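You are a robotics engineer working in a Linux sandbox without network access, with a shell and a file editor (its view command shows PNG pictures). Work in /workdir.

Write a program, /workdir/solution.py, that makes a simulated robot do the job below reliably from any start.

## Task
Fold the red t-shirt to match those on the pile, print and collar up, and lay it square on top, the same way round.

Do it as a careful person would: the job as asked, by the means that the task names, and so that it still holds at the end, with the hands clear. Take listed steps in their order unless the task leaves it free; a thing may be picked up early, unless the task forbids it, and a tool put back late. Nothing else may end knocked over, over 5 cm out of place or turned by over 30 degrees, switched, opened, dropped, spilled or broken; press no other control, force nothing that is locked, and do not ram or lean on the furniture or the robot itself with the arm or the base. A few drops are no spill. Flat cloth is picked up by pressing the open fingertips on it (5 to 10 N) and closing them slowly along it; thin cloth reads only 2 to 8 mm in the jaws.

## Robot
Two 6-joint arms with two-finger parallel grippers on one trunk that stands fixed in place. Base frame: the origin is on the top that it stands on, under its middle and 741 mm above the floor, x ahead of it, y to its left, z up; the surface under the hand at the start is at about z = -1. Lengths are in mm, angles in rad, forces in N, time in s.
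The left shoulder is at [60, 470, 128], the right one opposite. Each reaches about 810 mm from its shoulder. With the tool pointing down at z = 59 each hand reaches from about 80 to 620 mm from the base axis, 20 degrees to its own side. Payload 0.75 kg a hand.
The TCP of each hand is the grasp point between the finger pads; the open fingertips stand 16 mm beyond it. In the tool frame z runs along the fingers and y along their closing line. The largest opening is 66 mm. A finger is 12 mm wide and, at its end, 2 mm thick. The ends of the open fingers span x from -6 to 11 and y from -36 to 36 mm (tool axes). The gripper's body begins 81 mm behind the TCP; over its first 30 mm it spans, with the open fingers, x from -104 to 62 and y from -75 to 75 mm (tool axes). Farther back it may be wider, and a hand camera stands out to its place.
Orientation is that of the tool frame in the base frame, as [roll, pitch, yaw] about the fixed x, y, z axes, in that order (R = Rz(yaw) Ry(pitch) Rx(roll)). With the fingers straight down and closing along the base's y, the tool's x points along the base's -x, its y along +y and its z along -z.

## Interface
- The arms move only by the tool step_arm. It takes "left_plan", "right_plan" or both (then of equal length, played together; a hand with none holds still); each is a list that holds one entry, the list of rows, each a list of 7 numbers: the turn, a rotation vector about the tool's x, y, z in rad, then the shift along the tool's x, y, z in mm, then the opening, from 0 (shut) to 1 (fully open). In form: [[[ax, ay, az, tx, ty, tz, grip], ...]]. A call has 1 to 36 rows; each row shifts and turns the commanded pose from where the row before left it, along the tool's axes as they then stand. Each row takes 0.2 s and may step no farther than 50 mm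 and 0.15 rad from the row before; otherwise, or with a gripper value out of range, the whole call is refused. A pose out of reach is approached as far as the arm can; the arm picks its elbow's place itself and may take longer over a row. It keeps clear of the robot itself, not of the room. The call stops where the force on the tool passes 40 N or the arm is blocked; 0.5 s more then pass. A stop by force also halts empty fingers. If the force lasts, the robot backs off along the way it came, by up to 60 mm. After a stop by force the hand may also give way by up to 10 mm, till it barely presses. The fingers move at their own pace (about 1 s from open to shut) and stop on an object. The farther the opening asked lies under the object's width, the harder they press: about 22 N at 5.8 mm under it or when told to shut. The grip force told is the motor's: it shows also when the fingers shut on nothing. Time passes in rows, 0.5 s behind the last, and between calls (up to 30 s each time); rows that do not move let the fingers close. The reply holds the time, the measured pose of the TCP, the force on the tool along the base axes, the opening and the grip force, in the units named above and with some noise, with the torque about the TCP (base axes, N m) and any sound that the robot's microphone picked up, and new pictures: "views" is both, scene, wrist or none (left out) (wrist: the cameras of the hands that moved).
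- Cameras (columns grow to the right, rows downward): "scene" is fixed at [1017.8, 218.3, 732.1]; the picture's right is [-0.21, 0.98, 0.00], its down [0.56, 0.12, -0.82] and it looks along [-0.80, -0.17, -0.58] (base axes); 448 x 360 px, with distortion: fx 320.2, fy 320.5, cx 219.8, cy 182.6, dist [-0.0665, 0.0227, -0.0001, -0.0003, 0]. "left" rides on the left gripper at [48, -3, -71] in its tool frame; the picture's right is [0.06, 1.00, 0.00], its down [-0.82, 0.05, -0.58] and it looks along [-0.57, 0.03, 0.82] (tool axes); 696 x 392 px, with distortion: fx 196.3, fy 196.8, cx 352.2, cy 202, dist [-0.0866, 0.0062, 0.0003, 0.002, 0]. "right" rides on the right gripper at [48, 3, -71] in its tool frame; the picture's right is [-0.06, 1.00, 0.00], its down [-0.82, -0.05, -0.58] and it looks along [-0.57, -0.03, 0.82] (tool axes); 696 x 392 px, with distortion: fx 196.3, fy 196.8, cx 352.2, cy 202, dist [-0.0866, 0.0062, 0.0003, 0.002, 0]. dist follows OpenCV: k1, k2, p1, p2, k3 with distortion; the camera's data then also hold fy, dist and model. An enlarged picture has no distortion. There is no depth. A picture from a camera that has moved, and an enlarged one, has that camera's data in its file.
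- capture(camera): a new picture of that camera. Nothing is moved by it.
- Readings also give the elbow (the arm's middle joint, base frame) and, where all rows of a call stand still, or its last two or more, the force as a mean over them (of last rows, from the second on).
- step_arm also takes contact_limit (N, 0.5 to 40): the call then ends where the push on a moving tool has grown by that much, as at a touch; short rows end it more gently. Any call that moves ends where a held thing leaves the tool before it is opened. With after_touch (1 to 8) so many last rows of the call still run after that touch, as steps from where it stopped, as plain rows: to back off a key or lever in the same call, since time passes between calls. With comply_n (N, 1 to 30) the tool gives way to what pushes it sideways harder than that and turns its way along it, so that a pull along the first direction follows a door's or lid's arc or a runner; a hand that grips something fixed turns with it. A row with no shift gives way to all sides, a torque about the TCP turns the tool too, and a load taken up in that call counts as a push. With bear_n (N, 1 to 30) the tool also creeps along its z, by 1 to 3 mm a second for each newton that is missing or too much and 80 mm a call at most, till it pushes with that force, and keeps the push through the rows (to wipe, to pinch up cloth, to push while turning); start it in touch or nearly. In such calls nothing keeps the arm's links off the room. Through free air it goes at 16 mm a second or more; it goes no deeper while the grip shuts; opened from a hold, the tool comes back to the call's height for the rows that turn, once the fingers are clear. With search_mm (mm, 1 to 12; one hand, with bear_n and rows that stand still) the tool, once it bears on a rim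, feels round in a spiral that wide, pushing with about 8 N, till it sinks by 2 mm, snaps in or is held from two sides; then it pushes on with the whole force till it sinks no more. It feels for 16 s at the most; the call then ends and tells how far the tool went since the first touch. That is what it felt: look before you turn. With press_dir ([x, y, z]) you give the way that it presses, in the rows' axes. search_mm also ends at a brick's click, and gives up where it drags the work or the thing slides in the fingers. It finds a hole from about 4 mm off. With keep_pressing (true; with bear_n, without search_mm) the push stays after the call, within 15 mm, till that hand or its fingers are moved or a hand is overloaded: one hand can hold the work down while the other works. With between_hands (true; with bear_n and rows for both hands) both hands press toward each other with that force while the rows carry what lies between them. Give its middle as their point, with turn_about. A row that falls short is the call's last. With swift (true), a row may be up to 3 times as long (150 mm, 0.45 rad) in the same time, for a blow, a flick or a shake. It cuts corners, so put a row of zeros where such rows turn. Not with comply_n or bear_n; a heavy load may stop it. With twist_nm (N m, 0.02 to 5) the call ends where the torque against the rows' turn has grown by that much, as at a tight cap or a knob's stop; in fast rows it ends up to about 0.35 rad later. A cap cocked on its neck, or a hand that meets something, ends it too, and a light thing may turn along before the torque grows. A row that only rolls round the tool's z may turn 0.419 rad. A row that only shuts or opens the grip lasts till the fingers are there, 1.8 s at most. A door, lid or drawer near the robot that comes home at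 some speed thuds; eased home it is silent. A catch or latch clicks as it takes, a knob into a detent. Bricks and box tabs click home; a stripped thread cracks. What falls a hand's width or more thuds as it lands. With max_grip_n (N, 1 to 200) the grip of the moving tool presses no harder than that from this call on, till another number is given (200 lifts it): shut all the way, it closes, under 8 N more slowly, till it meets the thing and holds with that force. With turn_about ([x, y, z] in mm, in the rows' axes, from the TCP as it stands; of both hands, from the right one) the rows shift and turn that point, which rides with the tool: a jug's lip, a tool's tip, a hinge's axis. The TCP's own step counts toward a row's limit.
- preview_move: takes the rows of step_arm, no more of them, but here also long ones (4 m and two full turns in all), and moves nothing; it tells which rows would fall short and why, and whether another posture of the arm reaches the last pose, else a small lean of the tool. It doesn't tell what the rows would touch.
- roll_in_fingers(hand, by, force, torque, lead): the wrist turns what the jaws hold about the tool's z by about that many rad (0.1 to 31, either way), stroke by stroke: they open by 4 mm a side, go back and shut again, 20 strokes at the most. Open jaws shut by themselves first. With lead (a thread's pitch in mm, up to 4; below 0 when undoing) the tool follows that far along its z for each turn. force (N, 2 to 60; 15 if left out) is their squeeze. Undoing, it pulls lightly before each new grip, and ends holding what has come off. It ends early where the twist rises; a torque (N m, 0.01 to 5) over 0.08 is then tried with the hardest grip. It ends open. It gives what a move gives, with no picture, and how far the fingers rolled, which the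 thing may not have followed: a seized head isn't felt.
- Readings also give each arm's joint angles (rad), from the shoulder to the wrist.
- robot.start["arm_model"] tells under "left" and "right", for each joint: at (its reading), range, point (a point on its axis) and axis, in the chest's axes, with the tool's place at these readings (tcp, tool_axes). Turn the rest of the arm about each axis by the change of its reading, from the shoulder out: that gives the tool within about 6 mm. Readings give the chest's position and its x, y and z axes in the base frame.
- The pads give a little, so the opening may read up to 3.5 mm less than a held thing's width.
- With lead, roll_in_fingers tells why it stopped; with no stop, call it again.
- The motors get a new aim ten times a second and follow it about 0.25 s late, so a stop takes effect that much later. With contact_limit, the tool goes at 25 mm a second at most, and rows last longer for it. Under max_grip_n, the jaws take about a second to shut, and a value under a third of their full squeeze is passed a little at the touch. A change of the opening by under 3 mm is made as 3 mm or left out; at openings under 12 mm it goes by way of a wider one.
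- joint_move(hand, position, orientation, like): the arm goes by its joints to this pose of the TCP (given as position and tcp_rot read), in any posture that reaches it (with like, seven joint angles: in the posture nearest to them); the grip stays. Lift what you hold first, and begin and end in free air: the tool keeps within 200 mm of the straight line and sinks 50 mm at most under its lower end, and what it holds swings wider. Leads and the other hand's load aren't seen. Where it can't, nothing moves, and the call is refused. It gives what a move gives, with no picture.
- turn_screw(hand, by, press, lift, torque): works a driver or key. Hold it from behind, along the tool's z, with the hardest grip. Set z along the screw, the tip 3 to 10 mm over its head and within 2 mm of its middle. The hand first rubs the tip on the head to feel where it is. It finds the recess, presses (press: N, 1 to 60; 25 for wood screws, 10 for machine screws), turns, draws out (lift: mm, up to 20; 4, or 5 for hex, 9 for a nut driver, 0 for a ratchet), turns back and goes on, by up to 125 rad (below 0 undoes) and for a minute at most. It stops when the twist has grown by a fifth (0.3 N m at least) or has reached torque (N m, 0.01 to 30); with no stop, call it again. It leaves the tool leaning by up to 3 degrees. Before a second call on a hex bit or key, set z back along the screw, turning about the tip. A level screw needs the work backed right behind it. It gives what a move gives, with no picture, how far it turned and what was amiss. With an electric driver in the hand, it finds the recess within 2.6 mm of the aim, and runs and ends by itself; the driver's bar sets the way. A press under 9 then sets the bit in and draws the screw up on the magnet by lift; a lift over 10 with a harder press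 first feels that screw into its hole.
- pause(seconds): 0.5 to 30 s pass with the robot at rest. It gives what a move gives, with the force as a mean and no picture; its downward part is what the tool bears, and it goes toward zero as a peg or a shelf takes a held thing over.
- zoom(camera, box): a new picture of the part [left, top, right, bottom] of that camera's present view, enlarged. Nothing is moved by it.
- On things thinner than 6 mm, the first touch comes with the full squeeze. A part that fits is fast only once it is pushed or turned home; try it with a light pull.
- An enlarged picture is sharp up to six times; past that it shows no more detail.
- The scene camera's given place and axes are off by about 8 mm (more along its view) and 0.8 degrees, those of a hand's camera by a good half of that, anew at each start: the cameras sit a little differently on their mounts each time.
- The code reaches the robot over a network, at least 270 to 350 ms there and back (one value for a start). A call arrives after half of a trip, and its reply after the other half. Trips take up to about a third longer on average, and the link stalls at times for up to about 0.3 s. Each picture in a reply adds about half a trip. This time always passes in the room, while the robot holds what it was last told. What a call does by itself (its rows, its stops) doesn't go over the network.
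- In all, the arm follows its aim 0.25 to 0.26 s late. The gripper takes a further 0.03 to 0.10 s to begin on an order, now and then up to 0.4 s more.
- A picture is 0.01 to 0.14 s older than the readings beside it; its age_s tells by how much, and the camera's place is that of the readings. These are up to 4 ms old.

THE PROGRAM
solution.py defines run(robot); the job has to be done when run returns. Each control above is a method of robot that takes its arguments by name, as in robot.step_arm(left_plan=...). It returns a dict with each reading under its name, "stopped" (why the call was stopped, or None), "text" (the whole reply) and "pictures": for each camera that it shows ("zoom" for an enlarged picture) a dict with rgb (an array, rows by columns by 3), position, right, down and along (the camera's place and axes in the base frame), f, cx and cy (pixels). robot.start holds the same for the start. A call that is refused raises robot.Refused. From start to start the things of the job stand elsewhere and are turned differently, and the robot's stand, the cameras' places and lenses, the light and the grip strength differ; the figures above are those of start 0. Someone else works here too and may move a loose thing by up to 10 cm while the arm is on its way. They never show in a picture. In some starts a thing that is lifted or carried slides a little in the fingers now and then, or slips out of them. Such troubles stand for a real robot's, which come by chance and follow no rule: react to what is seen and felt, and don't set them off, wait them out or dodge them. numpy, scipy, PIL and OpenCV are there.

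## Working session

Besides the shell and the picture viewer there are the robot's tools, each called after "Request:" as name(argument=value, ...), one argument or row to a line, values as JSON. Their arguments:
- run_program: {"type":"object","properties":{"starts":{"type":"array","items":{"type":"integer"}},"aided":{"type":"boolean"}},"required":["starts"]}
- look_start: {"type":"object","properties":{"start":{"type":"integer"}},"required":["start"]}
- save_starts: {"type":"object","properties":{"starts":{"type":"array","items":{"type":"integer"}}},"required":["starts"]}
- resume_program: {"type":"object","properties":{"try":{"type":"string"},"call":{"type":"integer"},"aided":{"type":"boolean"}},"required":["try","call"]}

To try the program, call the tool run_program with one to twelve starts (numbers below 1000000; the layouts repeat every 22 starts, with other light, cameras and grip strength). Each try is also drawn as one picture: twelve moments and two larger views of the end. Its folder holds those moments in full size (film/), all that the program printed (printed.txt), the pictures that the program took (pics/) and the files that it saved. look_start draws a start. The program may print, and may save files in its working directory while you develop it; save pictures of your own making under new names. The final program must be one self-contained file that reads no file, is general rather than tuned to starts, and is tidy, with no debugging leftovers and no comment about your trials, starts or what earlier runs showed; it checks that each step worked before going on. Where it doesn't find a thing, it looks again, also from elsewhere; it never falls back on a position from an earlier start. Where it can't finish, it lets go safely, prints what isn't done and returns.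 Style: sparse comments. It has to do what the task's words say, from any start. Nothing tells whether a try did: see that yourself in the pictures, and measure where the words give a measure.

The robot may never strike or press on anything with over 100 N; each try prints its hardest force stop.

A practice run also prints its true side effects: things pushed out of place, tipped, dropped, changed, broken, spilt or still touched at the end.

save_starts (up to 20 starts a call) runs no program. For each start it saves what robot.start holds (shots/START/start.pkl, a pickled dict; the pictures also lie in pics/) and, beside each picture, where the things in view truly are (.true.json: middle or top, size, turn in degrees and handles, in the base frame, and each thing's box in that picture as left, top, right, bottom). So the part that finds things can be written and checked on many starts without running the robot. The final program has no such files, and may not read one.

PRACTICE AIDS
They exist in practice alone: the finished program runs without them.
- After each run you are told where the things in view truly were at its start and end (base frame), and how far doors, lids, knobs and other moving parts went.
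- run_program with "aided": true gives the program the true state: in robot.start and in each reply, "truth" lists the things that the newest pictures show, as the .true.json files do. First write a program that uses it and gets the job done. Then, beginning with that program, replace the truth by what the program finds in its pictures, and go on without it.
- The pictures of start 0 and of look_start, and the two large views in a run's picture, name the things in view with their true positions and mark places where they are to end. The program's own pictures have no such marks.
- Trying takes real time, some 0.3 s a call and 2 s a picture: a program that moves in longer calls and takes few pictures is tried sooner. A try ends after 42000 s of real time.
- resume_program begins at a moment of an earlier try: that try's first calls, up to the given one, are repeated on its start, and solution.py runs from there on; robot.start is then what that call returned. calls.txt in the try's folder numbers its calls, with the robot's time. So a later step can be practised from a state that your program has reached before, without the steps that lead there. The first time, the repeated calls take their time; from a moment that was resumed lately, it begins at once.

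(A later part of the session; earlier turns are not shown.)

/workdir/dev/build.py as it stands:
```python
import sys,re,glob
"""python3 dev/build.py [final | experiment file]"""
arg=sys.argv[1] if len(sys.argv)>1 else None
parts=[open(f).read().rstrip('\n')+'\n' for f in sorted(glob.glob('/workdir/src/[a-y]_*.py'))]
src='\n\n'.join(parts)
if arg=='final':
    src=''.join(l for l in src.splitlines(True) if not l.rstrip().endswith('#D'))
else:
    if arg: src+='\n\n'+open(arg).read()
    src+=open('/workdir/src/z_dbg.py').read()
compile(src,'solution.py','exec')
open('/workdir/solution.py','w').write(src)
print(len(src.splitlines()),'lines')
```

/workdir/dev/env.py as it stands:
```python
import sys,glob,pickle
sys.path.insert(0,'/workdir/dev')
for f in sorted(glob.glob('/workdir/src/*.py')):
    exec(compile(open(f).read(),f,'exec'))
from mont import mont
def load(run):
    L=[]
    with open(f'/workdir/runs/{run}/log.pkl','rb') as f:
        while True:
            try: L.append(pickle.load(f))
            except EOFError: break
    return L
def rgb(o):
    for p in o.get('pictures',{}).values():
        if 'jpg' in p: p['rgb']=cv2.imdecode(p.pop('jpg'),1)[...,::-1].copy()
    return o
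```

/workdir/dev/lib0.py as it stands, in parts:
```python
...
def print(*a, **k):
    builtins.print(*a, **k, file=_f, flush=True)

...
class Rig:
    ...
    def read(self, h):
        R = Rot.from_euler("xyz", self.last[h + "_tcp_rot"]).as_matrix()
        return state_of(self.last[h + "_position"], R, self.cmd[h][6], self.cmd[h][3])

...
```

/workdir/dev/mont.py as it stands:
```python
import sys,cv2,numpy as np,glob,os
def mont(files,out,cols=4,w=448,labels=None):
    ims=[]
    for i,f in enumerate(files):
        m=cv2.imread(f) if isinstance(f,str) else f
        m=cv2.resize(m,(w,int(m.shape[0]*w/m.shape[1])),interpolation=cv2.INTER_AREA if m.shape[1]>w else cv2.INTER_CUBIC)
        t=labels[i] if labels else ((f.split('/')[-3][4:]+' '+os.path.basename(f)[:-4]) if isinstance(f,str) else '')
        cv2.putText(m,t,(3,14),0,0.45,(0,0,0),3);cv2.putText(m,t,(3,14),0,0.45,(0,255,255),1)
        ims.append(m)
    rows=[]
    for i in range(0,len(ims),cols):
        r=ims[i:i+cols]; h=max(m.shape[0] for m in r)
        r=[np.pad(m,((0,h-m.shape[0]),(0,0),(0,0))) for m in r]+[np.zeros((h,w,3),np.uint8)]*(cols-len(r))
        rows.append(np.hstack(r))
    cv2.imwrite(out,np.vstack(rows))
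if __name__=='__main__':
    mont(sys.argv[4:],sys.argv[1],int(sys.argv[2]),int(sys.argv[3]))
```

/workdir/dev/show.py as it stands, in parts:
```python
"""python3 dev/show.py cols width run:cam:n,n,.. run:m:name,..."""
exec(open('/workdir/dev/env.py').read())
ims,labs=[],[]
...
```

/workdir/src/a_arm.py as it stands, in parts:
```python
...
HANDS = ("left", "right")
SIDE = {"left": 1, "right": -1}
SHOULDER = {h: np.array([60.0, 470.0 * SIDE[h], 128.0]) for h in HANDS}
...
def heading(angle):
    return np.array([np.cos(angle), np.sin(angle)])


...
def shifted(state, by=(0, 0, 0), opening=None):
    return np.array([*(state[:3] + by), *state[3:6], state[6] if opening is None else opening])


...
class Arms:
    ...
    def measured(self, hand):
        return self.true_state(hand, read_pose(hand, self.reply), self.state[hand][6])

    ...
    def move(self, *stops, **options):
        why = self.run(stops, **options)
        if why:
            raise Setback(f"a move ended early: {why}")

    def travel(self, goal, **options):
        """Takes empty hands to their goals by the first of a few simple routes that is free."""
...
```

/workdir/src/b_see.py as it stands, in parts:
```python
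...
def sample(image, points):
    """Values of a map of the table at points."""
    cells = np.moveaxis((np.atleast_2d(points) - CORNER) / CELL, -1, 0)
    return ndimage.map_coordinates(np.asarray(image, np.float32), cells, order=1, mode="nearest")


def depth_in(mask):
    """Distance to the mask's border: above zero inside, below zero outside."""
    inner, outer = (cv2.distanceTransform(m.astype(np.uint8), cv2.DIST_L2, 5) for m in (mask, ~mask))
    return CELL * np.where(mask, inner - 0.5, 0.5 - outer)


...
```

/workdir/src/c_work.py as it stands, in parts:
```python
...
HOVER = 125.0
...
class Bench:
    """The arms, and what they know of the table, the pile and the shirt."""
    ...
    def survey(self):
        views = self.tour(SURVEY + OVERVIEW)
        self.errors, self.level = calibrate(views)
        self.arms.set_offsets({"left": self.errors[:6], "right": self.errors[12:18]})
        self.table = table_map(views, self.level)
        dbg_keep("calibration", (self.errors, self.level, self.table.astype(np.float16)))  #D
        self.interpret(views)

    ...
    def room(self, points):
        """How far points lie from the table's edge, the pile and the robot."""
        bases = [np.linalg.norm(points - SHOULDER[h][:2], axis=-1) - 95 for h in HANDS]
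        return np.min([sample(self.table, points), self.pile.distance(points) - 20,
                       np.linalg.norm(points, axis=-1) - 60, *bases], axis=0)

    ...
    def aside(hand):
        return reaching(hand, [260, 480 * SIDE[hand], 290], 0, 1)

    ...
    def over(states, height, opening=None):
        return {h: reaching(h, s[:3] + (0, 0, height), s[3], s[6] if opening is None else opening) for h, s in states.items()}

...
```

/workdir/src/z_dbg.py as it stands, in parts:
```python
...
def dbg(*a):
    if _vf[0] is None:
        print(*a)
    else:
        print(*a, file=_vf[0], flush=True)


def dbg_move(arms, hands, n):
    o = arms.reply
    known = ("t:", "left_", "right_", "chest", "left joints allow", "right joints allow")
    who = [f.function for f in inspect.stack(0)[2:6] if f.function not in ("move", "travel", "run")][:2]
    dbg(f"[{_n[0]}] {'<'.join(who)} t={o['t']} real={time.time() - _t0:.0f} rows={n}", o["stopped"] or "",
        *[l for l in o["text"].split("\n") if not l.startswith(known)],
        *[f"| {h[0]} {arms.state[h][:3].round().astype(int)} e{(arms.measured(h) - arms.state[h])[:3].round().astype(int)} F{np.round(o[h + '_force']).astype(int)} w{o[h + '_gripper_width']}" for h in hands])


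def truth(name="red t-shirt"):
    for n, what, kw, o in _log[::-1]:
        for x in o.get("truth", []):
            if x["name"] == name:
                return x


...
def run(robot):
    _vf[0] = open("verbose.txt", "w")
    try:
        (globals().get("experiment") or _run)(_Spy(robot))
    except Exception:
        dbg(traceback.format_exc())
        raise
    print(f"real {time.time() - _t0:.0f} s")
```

View /workdir/pics/b.png

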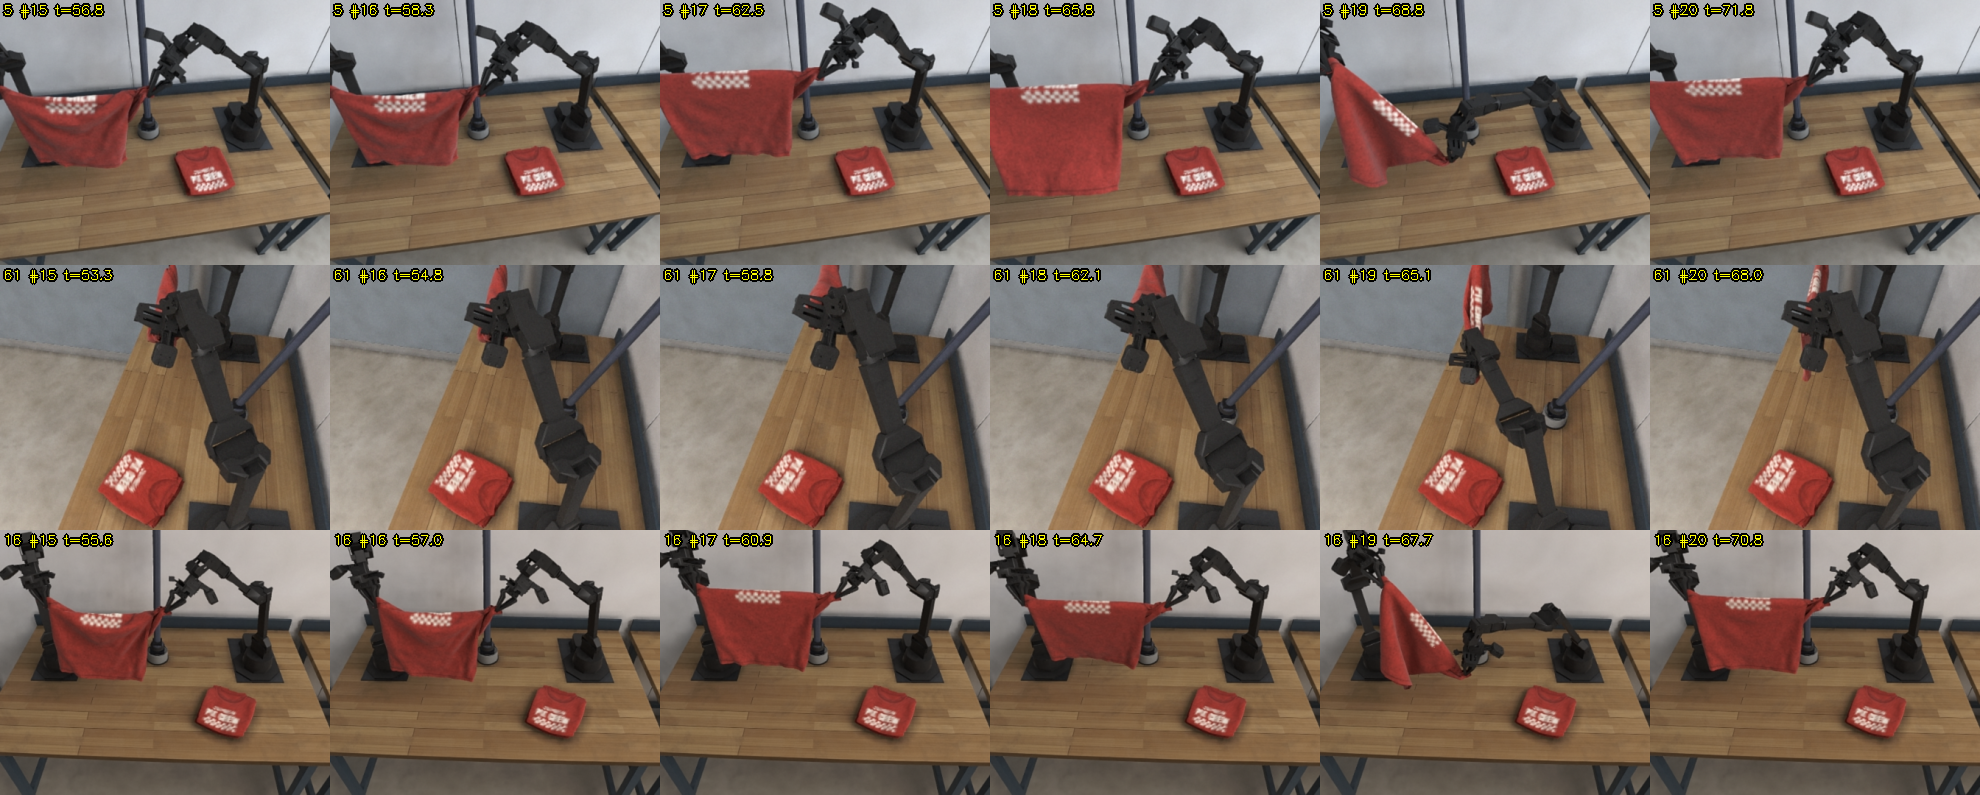

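View /workdir/pics/a.png

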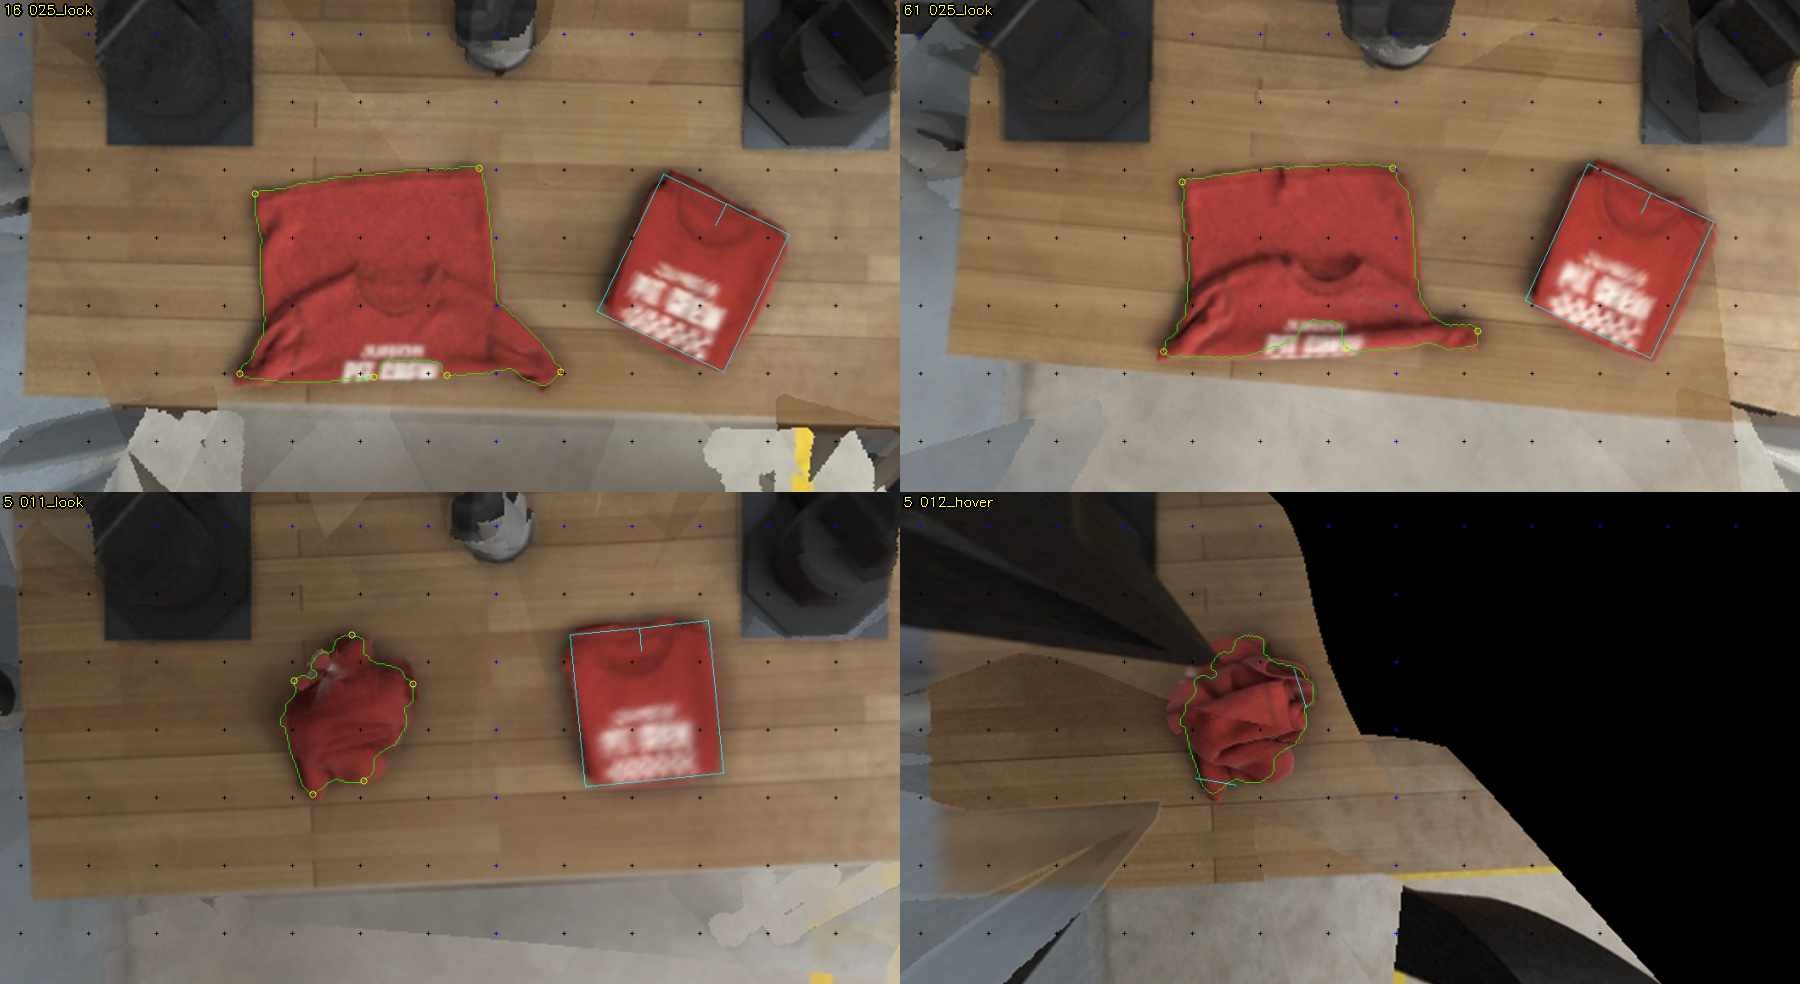

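```bash
cd /workdir; cat > dev/e4.py <<'E'
def experiment(robot):
    b = Bench(robot); a = b.arms
    b.survey()
    z0 = truth()["centre"][2] - 30
    away = -depth_in(b.mask)
    out = []
    for r in (260, 480):
        st = {}
        for h in HANDS:
            c = [SHOULDER[h][:2] + r * heading(t) for t in np.linspace(-1.5, 1.5, 41)]
            sc = np.minimum(np.minimum(b.room(np.array(c)), sample(away, np.array(c)) - 40), 520 - abs(np.array(c)[:, 1]) + 60)
            sc = np.minimum(sc, np.array(c)[:, 1] * SIDE[h] - 20)
            if sc.max() > 50:
                st[h] = np.array([*c[sc.argmax()], b.level, 0, 0, 0, 0.85])
        if not st: continue
        a.travel({h: b.aside(h) for h in HANDS} | b.over(st, HOVER), views="wrist")
        a.move({h: shifted(s, (0, 0, 22)) for h, s in st.items()})
        e0 = {h: (a.measured(h) - a.state[h])[2] for h in st}; f0 = {h: a.reply[h + "_force"][2] for h in st}
        a.move({h: shifted(s, (0, 0, -13)) for h, s in st.items()} | {"step": 12}, views="wrist")
        out += [f"{h[0]}{r} e0={e0[h]:.0f} z={a.measured(h)[2] - b.level:.1f} F={f0[h]:.0f}>{a.reply[h + '_force'][2]:.0f}" for h in st]
        a.move(b.over(st, HOVER))
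    print(f"level err {b.level - z0:.1f}", *out, sep=" | ")
E
python3 dev/build.py dev/e4.py
```

```text
792 lines
```

Request:
run_program(
  starts=[110,111,113,114,116,117,119,121,122,123,128,129],
  aided=true,
)

```text
start 110: the program crashed; ended at 49 s after 14 calls; force stops 1, the hardest at 48 N; side effects: none; picture: runs/008_start110/film.png
truly, at the start (base frame, mm): red t-shirt middle [428.0, -251.0, 26.0], its own corners (two of the hem, then the upper outer ends) [[504.0, -277.0, -2.0], [441.0, -223.0, 1.0], [446.0, -167.0, -2.0], [477.0, -344.0, -2.0]], the middle of its top edge [331.0, -220.0, 6.0], 18% lying open; folded red t-shirt middle [290.0, 248.0, 28.0], turned 80.0 degrees; folded red t-shirt middle [281.0, 252.0, 7.0], turned 77.0 degrees
truly, at the end (base frame, mm): red t-shirt middle [428.0, -251.0, 26.0], its own corners (two of the hem, then the upper outer ends) [[504.0, -277.0, -2.0], [441.0, -223.0, 1.0], [446.0, -167.0, -2.0], [477.0, -344.0, -2.0]], the middle of its top edge [331.0, -220.0, 6.0], 18% lying open; folded red t-shirt middle [290.0, 248.0, 28.0], turned 80.0 degrees; folded red t-shirt middle [281.0, 252.0, 7.0], turned 77.0 degrees
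Traceback (most recent call last):
  File "solution.py", line 788, in run
    (globals().get("experiment") or _run)(_Spy(robot))
    ~~~~~~~~~~~~~~~~~~~~~~~~~~~~~~~~~~~~~^^^^^^^^^^^^^
  File "solution.py", line 689, in experiment
    a.move({h: shifted(s, (0, 0, -13)) for h, s in st.items()} | {"step": 12}, views="wrist")
    ~~~~~~^^^^^^^^^^^^^^^^^^^^^^^^^^^^^^^^^^^^^^^^^^^^^^^^^^^^^^^^^^^^^^^^^^^^^^^^^^^^^^^^^^^
  File "solution.py", line 243, in move
    raise Setback(f"a move ended early: {why}")
<run_path>.Setback: a move ended early: stopped in row 3 (right hand): the force on the tool passed its limit at 48 N (the readings are from after the stop); the commanded pose is now the measured one

start 111: the program crashed; ended at 52 s after 14 calls; force stops 1, the hardest at 48 N; side effects: none; picture: runs/008_start111/film.png
truly, at the start (base frame, mm): red t-shirt middle [130.0, 227.0, 21.0], its own corners (two of the hem, then the upper outer ends) [[54.0, 256.0, -8.0], [116.0, 200.0, -5.0], [109.0, 143.0, -8.0], [84.0, 322.0, -8.0]], the middle of its top edge [226.0, 193.0, 0.0], 18% lying open; folded red t-shirt middle [272.0, -225.0, 22.0], turned -78.0 degrees; folded red t-shirt middle [283.0, -214.0, 1.0], turned -81.0 degrees
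truly, at the end (base frame, mm): red t-shirt middle [130.0, 227.0, 21.0], its own corners (two of the hem, then the upper outer ends) [[54.0, 256.0, -8.0], [116.0, 200.0, -5.0], [109.0, 143.0, -8.0], [84.0, 322.0, -8.0]], the middle of its top edge [226.0, 193.0, 0.0], 18% lying open; folded red t-shirt middle [272.0, -225.0, 22.0], turned -78.0 degrees; folded red t-shirt middle [283.0, -214.0, 1.0], turned -81.0 degrees
Traceback (most recent call last):
  File "solution.py", line 788, in run
    (globals().get("experiment") or _run)(_Spy(robot))
    ~~~~~~~~~~~~~~~~~~~~~~~~~~~~~~~~~~~~~^^^^^^^^^^^^^
  File "solution.py", line 689, in experiment
    a.move({h: shifted(s, (0, 0, -13)) for h, s in st.items()} | {"step": 12}, views="wrist")
    ~~~~~~^^^^^^^^^^^^^^^^^^^^^^^^^^^^^^^^^^^^^^^^^^^^^^^^^^^^^^^^^^^^^^^^^^^^^^^^^^^^^^^^^^^
  File "solution.py", line 243, in move
    raise Setback(f"a move ended early: {why}")
<run_path>.Setback: a move ended early: stopped in row 3 (left hand): the force on the tool passed its limit at 48 N (the readings are from after the stop); the commanded pose is now the measured one

start 113: the program crashed; ended at 51 s after 14 calls; force stops 1, the hardest at 67 N; side effects: none; picture: runs/008_start113/film.png
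truly, at the start (base frame, mm): red t-shirt middle [319.0, -258.0, 24.0], its own corners (two of the hem, then the upper outer ends) [[399.0, -271.0, -4.0], [328.0, -229.0, -1.0], [323.0, -172.0, -5.0], [383.0, -342.0, -5.0]], the middle of its top edge [219.0, -244.0, 3.0], 18% lying open; folded red t-shirt middle [402.0, 345.0, 25.0], turned 113.0 degrees; folded red t-shirt middle [394.0, 337.0, 4.0], turned 111.0 degrees
truly, at the end (base frame, mm): red t-shirt middle [319.0, -258.0, 24.0], its own corners (two of the hem, then the upper outer ends) [[399.0, -271.0, -4.0], [328.0, -229.0, -1.0], [323.0, -172.0, -5.0], [383.0, -342.0, -5.0]], the middle of its top edge [219.0, -244.0, 3.0], 18% lying open; folded red t-shirt middle [394.0, 337.0, 4.0], turned 111.0 degrees; folded red t-shirt middle [402.0, 345.0, 25.0], turned 113.0 degrees
Traceback (most recent call last):
  File "solution.py", line 788, in run
    (globals().get("experiment") or _run)(_Spy(robot))
    ~~~~~~~~~~~~~~~~~~~~~~~~~~~~~~~~~~~~~^^^^^^^^^^^^^
  File "solution.py", line 689, in experiment
    a.move({h: shifted(s, (0, 0, -13)) for h, s in st.items()} | {"step": 12}, views="wrist")
    ~~~~~~^^^^^^^^^^^^^^^^^^^^^^^^^^^^^^^^^^^^^^^^^^^^^^^^^^^^^^^^^^^^^^^^^^^^^^^^^^^^^^^^^^^
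  File "solution.py", line 243, in move
    raise Setback(f"a move ended early: {why}")
<run_path>.Setback: a move ended early: stopped in row 3 (left hand): the force on the tool passed its limit at 67 N (the readings are from after the stop); the commanded pose is now the measured one

start 114: the program crashed; ended at 48 s after 14 calls; force stops 1, the hardest at 74 N; side effects: none; picture: runs/008_start114/film.png
truly, at the start (base frame, mm): red t-shirt middle [364.0, -283.0, 26.0], its own corners (two of the hem, then the upper outer ends) [[437.0, -317.0, -3.0], [380.0, -256.0, 0.0], [391.0, -201.0, -3.0], [403.0, -380.0, -3.0]], the middle of its top edge [271.0, -241.0, 5.0], 18% lying open; folded red t-shirt middle [322.0, 112.0, 27.0], turned 86.0 degrees
truly, at the end (base frame, mm): red t-shirt middle [364.0, -283.0, 26.0], its own corners (two of the hem, then the upper outer ends) [[437.0, -317.0, -3.0], [380.0, -256.0, 0.0], [391.0, -201.0, -3.0], [403.0, -380.0, -3.0]], the middle of its top edge [271.0, -241.0, 5.0], 18% lying open; folded red t-shirt middle [322.0, 112.0, 27.0], turned 86.0 degrees; folded red t-shirt middle [312.0, 115.0, 6.0], turned 83.0 degrees
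Traceback (most recent call last):
  File "solution.py", line 788, in run
    (globals().get("experiment") or _run)(_Spy(robot))
    ~~~~~~~~~~~~~~~~~~~~~~~~~~~~~~~~~~~~~^^^^^^^^^^^^^
  File "solution.py", line 689, in experiment
    a.move({h: shifted(s, (0, 0, -13)) for h, s in st.items()} | {"step": 12}, views="wrist")
    ~~~~~~^^^^^^^^^^^^^^^^^^^^^^^^^^^^^^^^^^^^^^^^^^^^^^^^^^^^^^^^^^^^^^^^^^^^^^^^^^^^^^^^^^^
  File "solution.py", line 243, in move
    raise Setback(f"a move ended early: {why}")
<run_path>.Setback: a move ended early: stopped in row 3 (right hand): the force on the tool passed its limit at 74 N (the readings are from after the stop); the commanded pose is now the measured one

start 116: the program crashed; ended at 50 s after 14 calls; force stops 1, the hardest at 48 N; side effects: none; picture: runs/008_start116/film.png
truly, at the start (base frame, mm): red t-shirt middle [302.0, -158.0, 25.0], its own corners (two of the hem, then the upper outer ends) [[381.0, -168.0, -3.0], [309.0, -128.0, 0.0], [303.0, -71.0, -4.0], [368.0, -239.0, -4.0]], the middle of its top edge [201.0, -145.0, 4.0], 18% lying open; folded red t-shirt middle [192.0, 259.0, 26.0], turned 118.0 degrees; folded red t-shirt middle [186.0, 251.0, 5.0], turned 116.0 degrees
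truly, at the end (base frame, mm): red t-shirt middle [302.0, -158.0, 25.0], its own corners (two of the hem, then the upper outer ends) [[381.0, -168.0, -3.0], [309.0, -128.0, 0.0], [303.0, -71.0, -4.0], [368.0, -239.0, -4.0]], the middle of its top edge [201.0, -145.0, 4.0], 18% lying open; folded red t-shirt middle [192.0, 259.0, 26.0], turned 118.0 degrees; folded red t-shirt middle [186.0, 251.0, 5.0], turned 116.0 degrees
Traceback (most recent call last):
  File "solution.py", line 788, in run
    (globals().get("experiment") or _run)(_Spy(robot))
    ~~~~~~~~~~~~~~~~~~~~~~~~~~~~~~~~~~~~~^^^^^^^^^^^^^
  File "solution.py", line 689, in experiment
    a.move({h: shifted(s, (0, 0, -13)) for h, s in st.items()} | {"step": 12}, views="wrist")
    ~~~~~~^^^^^^^^^^^^^^^^^^^^^^^^^^^^^^^^^^^^^^^^^^^^^^^^^^^^^^^^^^^^^^^^^^^^^^^^^^^^^^^^^^^
  File "solution.py", line 243, in move
    raise Setback(f"a move ended early: {why}")
<run_path>.Setback: a move ended early: stopped in row 3 (left hand): the force on the tool passed its limit at 48 N (the readings are from after the stop); the commanded pose is now the measured one

start 117: the program crashed; ended at 48 s after 14 calls; force stops 1, the hardest at 54 N; side effects: none; picture: runs/008_start117/film.png
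truly, at the start (base frame, mm): red t-shirt middle [339.0, -201.0, 22.0], its own corners (two of the hem, then the upper outer ends) [[403.0, -250.0, -6.0], [360.0, -179.0, -3.0], [382.0, -127.0, -7.0], [356.0, -305.0, -7.0]], the middle of its top edge [256.0, -141.0, 1.0], 18% lying open; folded red t-shirt middle [357.0, 224.0, 23.0], turned 107.0 degrees; folded red t-shirt middle [348.0, 212.0, 2.0], turned 105.0 degrees
truly, at the end (base frame, mm): red t-shirt middle [339.0, -201.0, 22.0], its own corners (two of the hem, then the upper outer ends) [[403.0, -250.0, -6.0], [360.0, -179.0, -3.0], [382.0, -127.0, -7.0], [356.0, -305.0, -7.0]], the middle of its top edge [256.0, -141.0, 1.0], 18% lying open; folded red t-shirt middle [348.0, 212.0, 2.0], turned 105.0 degrees; folded red t-shirt middle [357.0, 224.0, 23.0], turned 107.0 degrees
Traceback (most recent call last):
  File "solution.py", line 788, in run
    (globals().get("experiment") or _run)(_Spy(robot))
    ~~~~~~~~~~~~~~~~~~~~~~~~~~~~~~~~~~~~~^^^^^^^^^^^^^
  File "solution.py", line 689, in experiment
    a.move({h: shifted(s, (0, 0, -13)) for h, s in st.items()} | {"step": 12}, views="wrist")
    ~~~~~~^^^^^^^^^^^^^^^^^^^^^^^^^^^^^^^^^^^^^^^^^^^^^^^^^^^^^^^^^^^^^^^^^^^^^^^^^^^^^^^^^^^
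  File "solution.py", line 243, in move
    raise Setback(f"a move ended early: {why}")
<run_path>.Setback: a move ended early: stopped in row 3 (right hand): the force on the tool passed its limit at 54 N (the readings are from after the stop); the commanded pose is now the measured one

start 119: the program crashed; ended at 53 s after 14 calls; force stops 1, the hardest at 49 N; side effects: none; picture: runs/008_start119/film.png
truly, at the start (base frame, mm): red t-shirt middle [117.0, 153.0, 26.0], its own corners (two of the hem, then the upper outer ends) [[39.0, 171.0, -2.0], [107.0, 124.0, 1.0], [108.0, 67.0, -3.0], [59.0, 241.0, -3.0]], the middle of its top edge [217.0, 132.0, 5.0], 18% lying open; folded red t-shirt middle [219.0, -259.0, 27.0], turned -104.0 degrees; folded red t-shirt middle [229.0, -260.0, 6.0], turned -106.0 degrees
truly, at the end (base frame, mm): red t-shirt middle [117.0, 153.0, 26.0], its own corners (two of the hem, then the upper outer ends) [[39.0, 171.0, -2.0], [107.0, 124.0, 1.0], [108.0, 67.0, -3.0], [59.0, 241.0, -3.0]], the middle of its top edge [217.0, 132.0, 5.0], 18% lying open; folded red t-shirt middle [219.0, -259.0, 27.0], turned -104.0 degrees; folded red t-shirt middle [229.0, -260.0, 6.0], turned -106.0 degrees
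Traceback (most recent call last):
  File "solution.py", line 788, in run
    (globals().get("experiment") or _run)(_Spy(robot))
    ~~~~~~~~~~~~~~~~~~~~~~~~~~~~~~~~~~~~~^^^^^^^^^^^^^
  File "solution.py", line 689, in experiment
    a.move({h: shifted(s, (0, 0, -13)) for h, s in st.items()} | {"step": 12}, views="wrist")
    ~~~~~~^^^^^^^^^^^^^^^^^^^^^^^^^^^^^^^^^^^^^^^^^^^^^^^^^^^^^^^^^^^^^^^^^^^^^^^^^^^^^^^^^^^
  File "solution.py", line 243, in move
    raise Setback(f"a move ended early: {why}")
<run_path>.Setback: a move ended early: stopped in row 3 (left hand): the force on the tool passed its limit at 49 N (the readings are from after the stop); the commanded pose is now the measured one

start 121: the program crashed; ended at 49 s after 14 calls; force stops 1, the hardest at 40 N; side effects: none; picture: runs/008_start121/film.png
truly, at the start (base frame, mm): red t-shirt middle [331.0, -61.0, 23.0], its own corners (two of the hem, then the upper outer ends) [[411.0, -61.0, -6.0], [334.0, -30.0, -2.0], [320.0, 25.0, -6.0], [407.0, -133.0, -6.0]], the middle of its top edge [229.0, -63.0, 2.0], 18% lying open; folded red t-shirt middle [325.0, 448.0, 24.0], turned 92.0 degrees; folded red t-shirt middle [316.0, 447.0, 3.0], turned 89.0 degrees
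truly, at the end (base frame, mm): red t-shirt middle [331.0, -61.0, 23.0], its own corners (two of the hem, then the upper outer ends) [[411.0, -61.0, -6.0], [334.0, -30.0, -2.0], [320.0, 25.0, -6.0], [407.0, -133.0, -6.0]], the middle of its top edge [229.0, -63.0, 2.0], 18% lying open; folded red t-shirt middle [316.0, 447.0, 3.0], turned 89.0 degrees; folded red t-shirt middle [325.0, 448.0, 24.0], turned 92.0 degrees
Traceback (most recent call last):
  File "solution.py", line 788, in run
    (globals().get("experiment") or _run)(_Spy(robot))
    ~~~~~~~~~~~~~~~~~~~~~~~~~~~~~~~~~~~~~^^^^^^^^^^^^^
  File "solution.py", line 689, in experiment
    a.move({h: shifted(s, (0, 0, -13)) for h, s in st.items()} | {"step": 12}, views="wrist")
    ~~~~~~^^^^^^^^^^^^^^^^^^^^^^^^^^^^^^^^^^^^^^^^^^^^^^^^^^^^^^^^^^^^^^^^^^^^^^^^^^^^^^^^^^^
  File "solution.py", line 243, in move
    raise Setback(f"a move ended early: {why}")
<run_path>.Setback: a move ended early: stopped in row 3 (left hand): the force on the tool passed its limit at 40 N (the readings are from after the stop); the commanded pose is now the measured one

start 122: the program crashed; ended at 49 s after 14 calls; force stops 1, the hardest at 48 N; side effects: none; picture: runs/008_start122/film.png
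truly, at the start (base frame, mm): red t-shirt middle [349.0, -24.0, 28.0], its own corners (two of the hem, then the upper outer ends) [[422.0, -59.0, -1.0], [366.0, 2.0, 2.0], [377.0, 58.0, -1.0], [387.0, -122.0, -1.0]], the middle of its top edge [257.0, 19.0, 7.0], 18% lying open; folded red t-shirt middle [352.0, 441.0, 29.0], turned 87.0 degrees; folded red t-shirt middle [343.0, 440.0, 8.0], turned 85.0 degrees
truly, at the end (base frame, mm): red t-shirt middle [349.0, -24.0, 28.0], its own corners (two of the hem, then the upper outer ends) [[422.0, -59.0, -1.0], [366.0, 2.0, 2.0], [377.0, 58.0, -1.0], [387.0, -122.0, -1.0]], the middle of its top edge [257.0, 19.0, 7.0], 18% lying open; folded red t-shirt middle [343.0, 440.0, 8.0], turned 85.0 degrees; folded red t-shirt middle [352.0, 441.0, 29.0], turned 87.0 degrees
Traceback (most recent call last):
  File "solution.py", line 788, in run
    (globals().get("experiment") or _run)(_Spy(robot))
    ~~~~~~~~~~~~~~~~~~~~~~~~~~~~~~~~~~~~~^^^^^^^^^^^^^
  File "solution.py", line 689, in experiment
    a.move({h: shifted(s, (0, 0, -13)) for h, s in st.items()} | {"step": 12}, views="wrist")
    ~~~~~~^^^^^^^^^^^^^^^^^^^^^^^^^^^^^^^^^^^^^^^^^^^^^^^^^^^^^^^^^^^^^^^^^^^^^^^^^^^^^^^^^^^
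  File "solution.py", line 243, in move
    raise Setback(f"a move ended early: {why}")
<run_path>.Setback: a move ended early: stopped in row 3 (left hand): the force on the tool passed its limit at 48 N (the readings are from after the stop); the commanded pose is now the measured one

start 123: the program ran to its end; ended at 60 s after 19 calls; force stops 0; side effects: none; picture: runs/008_start123/film.png
truly, at the start (base frame, mm): red t-shirt middle [181.0, 182.0, 23.0], its own corners (two of the hem, then the upper outer ends) [[107.0, 213.0, -5.0], [166.0, 155.0, -2.0], [158.0, 99.0, -6.0], [138.0, 278.0, -6.0]], the middle of its top edge [276.0, 145.0, 2.0], 18% lying open; folded red t-shirt middle [209.0, -202.0, 24.0], turned -125.0 degrees; folded red t-shirt middle [220.0, -199.0, 3.0], turned -127.0 degrees
truly, at the end (base frame, mm): red t-shirt middle [181.0, 182.0, 23.0], its own corners (two of the hem, then the upper outer ends) [[107.0, 213.0, -5.0], [166.0, 155.0, -2.0], [158.0, 99.0, -6.0], [138.0, 278.0, -6.0]], the middle of its top edge [276.0, 145.0, 2.0], 18% lying open; folded red t-shirt middle [209.0, -202.0, 24.0], turned -125.0 degrees; folded red t-shirt middle [220.0, -199.0, 3.0], turned -127.0 degrees
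level err 5.6 | l260 e0=3 z=-8.3 F=2>15 | r260 e0=5 z=-8.2 F=2>8 | l480 e0=3 z=-8.8 F=2>3 | r480 e0=3 z=-8.4 F=3>2
real 108 s

start 128: the program crashed; ended at 49 s after 14 calls; force stops 1, the hardest at 52 N; side effects: none; picture: runs/008_start128/film.png
truly, at the start (base frame, mm): red t-shirt middle [410.0, -240.0, 23.0], its own corners (two of the hem, then the upper outer ends) [[484.0, -270.0, -6.0], [424.0, -213.0, -3.0], [432.0, -157.0, -6.0], [454.0, -335.0, -6.0]], the middle of its top edge [314.0, -204.0, 2.0], 18% lying open; folded red t-shirt middle [294.0, 278.0, 24.0], turned 107.0 degrees; folded red t-shirt middle [284.0, 264.0, 3.0], turned 105.0 degrees
truly, at the end (base frame, mm): red t-shirt middle [410.0, -240.0, 23.0], its own corners (two of the hem, then the upper outer ends) [[484.0, -270.0, -6.0], [424.0, -213.0, -3.0], [432.0, -157.0, -6.0], [454.0, -335.0, -6.0]], the middle of its top edge [314.0, -204.0, 2.0], 18% lying open; folded red t-shirt middle [284.0, 264.0, 3.0], turned 105.0 degrees; folded red t-shirt middle [294.0, 278.0, 24.0], turned 107.0 degrees
Traceback (most recent call last):
  File "solution.py", line 788, in run
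    (globals().get("experiment") or _run)(_Spy(robot))
    ~~~~~~~~~~~~~~~~~~~~~~~~~~~~~~~~~~~~~^^^^^^^^^^^^^
  File "solution.py", line 689, in experiment
    a.move({h: shifted(s, (0, 0, -13)) for h, s in st.items()} | {"step": 12}, views="wrist")
    ~~~~~~^^^^^^^^^^^^^^^^^^^^^^^^^^^^^^^^^^^^^^^^^^^^^^^^^^^^^^^^^^^^^^^^^^^^^^^^^^^^^^^^^^^
  File "solution.py", line 243, in move
    raise Setback(f"a move ended early: {why}")
<run_path>.Setback: a move ended early: stopped in row 3 (left hand): the force on the tool passed its limit at 52 N (the readings are from after the stop); the commanded pose is now the measured one

start 129: the program crashed; ended at 49 s after 14 calls; force stops 1, the hardest at 49 N; side effects: none; picture: runs/008_start129/film.png
truly, at the start (base frame, mm): red t-shirt middle [260.0, -254.0, 25.0], its own corners (two of the hem, then the upper outer ends) [[336.0, -279.0, -4.0], [273.0, -226.0, -1.0], [278.0, -169.0, -4.0], [309.0, -346.0, -4.0]], the middle of its top edge [163.0, -222.0, 4.0], 18% lying open; folded red t-shirt middle [285.0, 202.0, 26.0], turned 120.0 degrees; folded red t-shirt middle [279.0, 194.0, 5.0], turned 117.0 degrees
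truly, at the end (base frame, mm): red t-shirt middle [260.0, -254.0, 25.0], its own corners (two of the hem, then the upper outer ends) [[336.0, -279.0, -4.0], [273.0, -226.0, -1.0], [278.0, -169.0, -4.0], [309.0, -346.0, -4.0]], the middle of its top edge [163.0, -222.0, 4.0], 18% lying open; folded red t-shirt middle [285.0, 202.0, 26.0], turned 120.0 degrees; folded red t-shirt middle [279.0, 194.0, 5.0], turned 117.0 degrees
Traceback (most recent call last):
  File "solution.py", line 788, in run
    (globals().get("experiment") or _run)(_Spy(robot))
    ~~~~~~~~~~~~~~~~~~~~~~~~~~~~~~~~~~~~~^^^^^^^^^^^^^
  File "solution.py", line 689, in experiment
    a.move({h: shifted(s, (0, 0, -13)) for h, s in st.items()} | {"step": 12}, views="wrist")
    ~~~~~~^^^^^^^^^^^^^^^^^^^^^^^^^^^^^^^^^^^^^^^^^^^^^^^^^^^^^^^^^^^^^^^^^^^^^^^^^^^^^^^^^^^
  File "solution.py", line 243, in move
    raise Setback(f"a move ended early: {why}")
<run_path>.Setback: a move ended early: stopped in row 3 (right hand): the force on the tool passed its limit at 49 N (the readings are from after the stop); the commanded pose is now the measured one
```

```bash
cd /workdir; python3 - <<'E'
s=open('src/z_dbg.py').read()
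s=s.replace('''        dbg(traceback.format_exc())
        raise
''','''        dbg(traceback.format_exc())
        print("CRASH", traceback.format_exc().splitlines()[-1][:200])
''')
s=s.replace('''o["stopped"] or "",
        *[l for l in o["text"].split("\\n") if not l.startswith(known)],''','''
        *[l[:110] for l in o["text"].split("\\n") if not l.startswith(known)],''')
open('src/z_dbg.py','w').write(s)
exec(open('/workdir/dev/env.py').read())
ims=[];labs=[]
for d in sorted(glob.glob('runs/008_*'))+sorted(glob.glob('runs/007_*')):
    L=load(d[5:]); err,lev,tab=[l[2] for l in L if l[1]=='calibration'][0]
    z0=[t for l in L for t in l[3].get('truth',[]) if t['name']=='red t-shirt'][0]['centre'][2]-30
    V=open(d+'/verbose.txt').read().splitlines()
    print(d[14:],'lev err',round(lev-z0,1),[l for l in V if l.startswith('calib')][-1][12:], [l for l in V if l.startswith('look')][0][8:], [l[l.index('|'):] for l in V if l.startswith('[14]')][0] if '008' in d else '')
    im=cv2.imread(d+'/m011_look.jpg')
    cs=cv2.findContours((tab>0).astype(np.uint8),cv2.RETR_LIST,cv2.CHAIN_APPROX_NONE)[0]; cv2.polylines(im,[c*2 for c in cs],True,(255,0,255),2)
    ims.append(im); labs.append(d[14:])
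mont(ims,'pics/a.png',4,500,labs)
E
```

```text
110 lev err 0.7 4462 [0.7 1.1 2. ] -3.3 area 27693.75 pile [289. 250.] 169.0 205 225 36 | l [320 470 -16] e[ 3 -1 12] F[-2  0  5] w56.8 | r [ 117 -216  -16] e[ 2  1 13] F[-1 -2  2] w56.5
111 lev err 3.6 7542 [0.8 1.6 2.7] -5.4 area 28412.5 pile [ 267. -225.] 10.0 204 226 34 | l [317 431 -18] e[ 2  1 12] F[-2 -1  3] w57.1 | r [ 320 -470  -18] e[ 3  0 10] F[-2  0  5] w57.0
113 lev err 0.3 4721 [0.7 1.3 2.2] -5.7 area 28731.25 pile [394. 347.] -159.0 198 224 36 | l [ 98 213 -19] e[ 4  0 14] F[2 2 4] w56.8 | r [  78 -211  -19] e[ 3  1 12] F[-1 -1  1] w55.8
114 lev err 0.4 3091 [0.6 1.1 2.2] -3.6 area 27881.25 pile [318. 110.] 172.0 201 224 38 | l [308 393 -17] e[ 4 -1 13] F[-2  2  4] w56.7 | r [  78 -211  -17] e[ 4  1 13] F[ 0 -4  7] w56.4
116 lev err -1.1 4289 [0.6 1.1 2. ] -6.1 area 28850.0 pile [192. 261.] -153.0 205 222 38 | l [319 489 -19] e[ 4  2 13] F[-2  0  4] w56.9 | r [ 317 -431  -19] e[ 2  0 12] F[-2  0  4] w56.9
117 lev err 0.6 3050 [0.8 1.3 2.5] -7.4 area 27243.75 pile [355. 222.] -165.0 203 223 36 | l [ 78 211 -20] e[ 4  0 12] F[0 4 8] w56.4 | r [  78 -211  -20] e[ 4  1 14] F[ 0 -4  5] w56.4
119 lev err 0.8 7741 [0.6 1.1 1.8] -3.2 area 28175.0 pile [ 212. -262.] -15.0 205 224 36 | l [308 393 -16] e[ 5  0 13] F[-2  0  3] w57.0 | r [ 319 -489  -16] e[ 2  0 11] F[-2 -1  6] w56.6
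121 lev err 2.1 3157 [1.2 2.1 3.1] -4.9 area 27768.75 pile [322. 454.] 180.0 205 223 38 | l [ 78 211 -18] e[ 3 -3 14] F[0 1 0] w57.0 | r [ 294 -357  -18] e[ 1  4 14] F[-1  0  1] w57.0
122 lev err 0.4 4528 [0.7 1.1 1.9] -1.6 area 28087.5 pile [331. 448.] 175.0 211 185 36 | l [ 98 213 -15] e[ 3 -4 13] F[0 1 0] w57.0 | r [ 308 -393  -15] e[ 2  3 11] F[-1  0  6] w57.0
123 lev err 5.6 6856 [2.5 4.  6. ] -1.4 area 25950.0 pile [ 199. -198.] -33.0 202 212 34 | l [317 431 -14] e[2 1 5] F[-3 -1 15] w56.9 | r [ 319 -451  -14] e[ 3 -2  5] F[0 1 8] w56.9
128 lev err 2.7 4601 [1.5 2.5 3.6] -4.3 area 27150.0 pile [295. 276.] -166.0 203 223 38 | l [ 78 211 -17] e[ 5  1 11] F[0 2 5] w55.7 | r [  98 -213  -17] e[ 4  2 13] F[ 0 -4  8] w56.2
129 lev err -0.6 3265 [0.6 1.2 2.2] -5.6 area 27787.5 pile [253. 186.] -150.0 202 148 38 | l [319 451 -19] e[ 4  0 12] F[-1  0  3] w56.7 | r [ 319 -489  -19] e[ 4  0 14] F[-1  0  4] w56.7
14 lev err 1.4 4066 [0.7 1.2 2.2] -7.6 area 28237.5 pile [225. 198.] 149.0 204 225 36 
16 lev err 0.3 3783 [0.9 1.6 2.6] -3.7 area 27237.5 pile [351. 289.] 154.0 204 224 36 
5 lev err 0.4 3686 [0.8 1.5 2.6] -2.6 area 29893.75 pile [261. 221.] -174.0 205 225 36 
61 lev err 4.2 3279 [2.3 3.7 5.5] -2.8 area 27056.25 pile [334. 327.] 155.0 206 223 34 
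```

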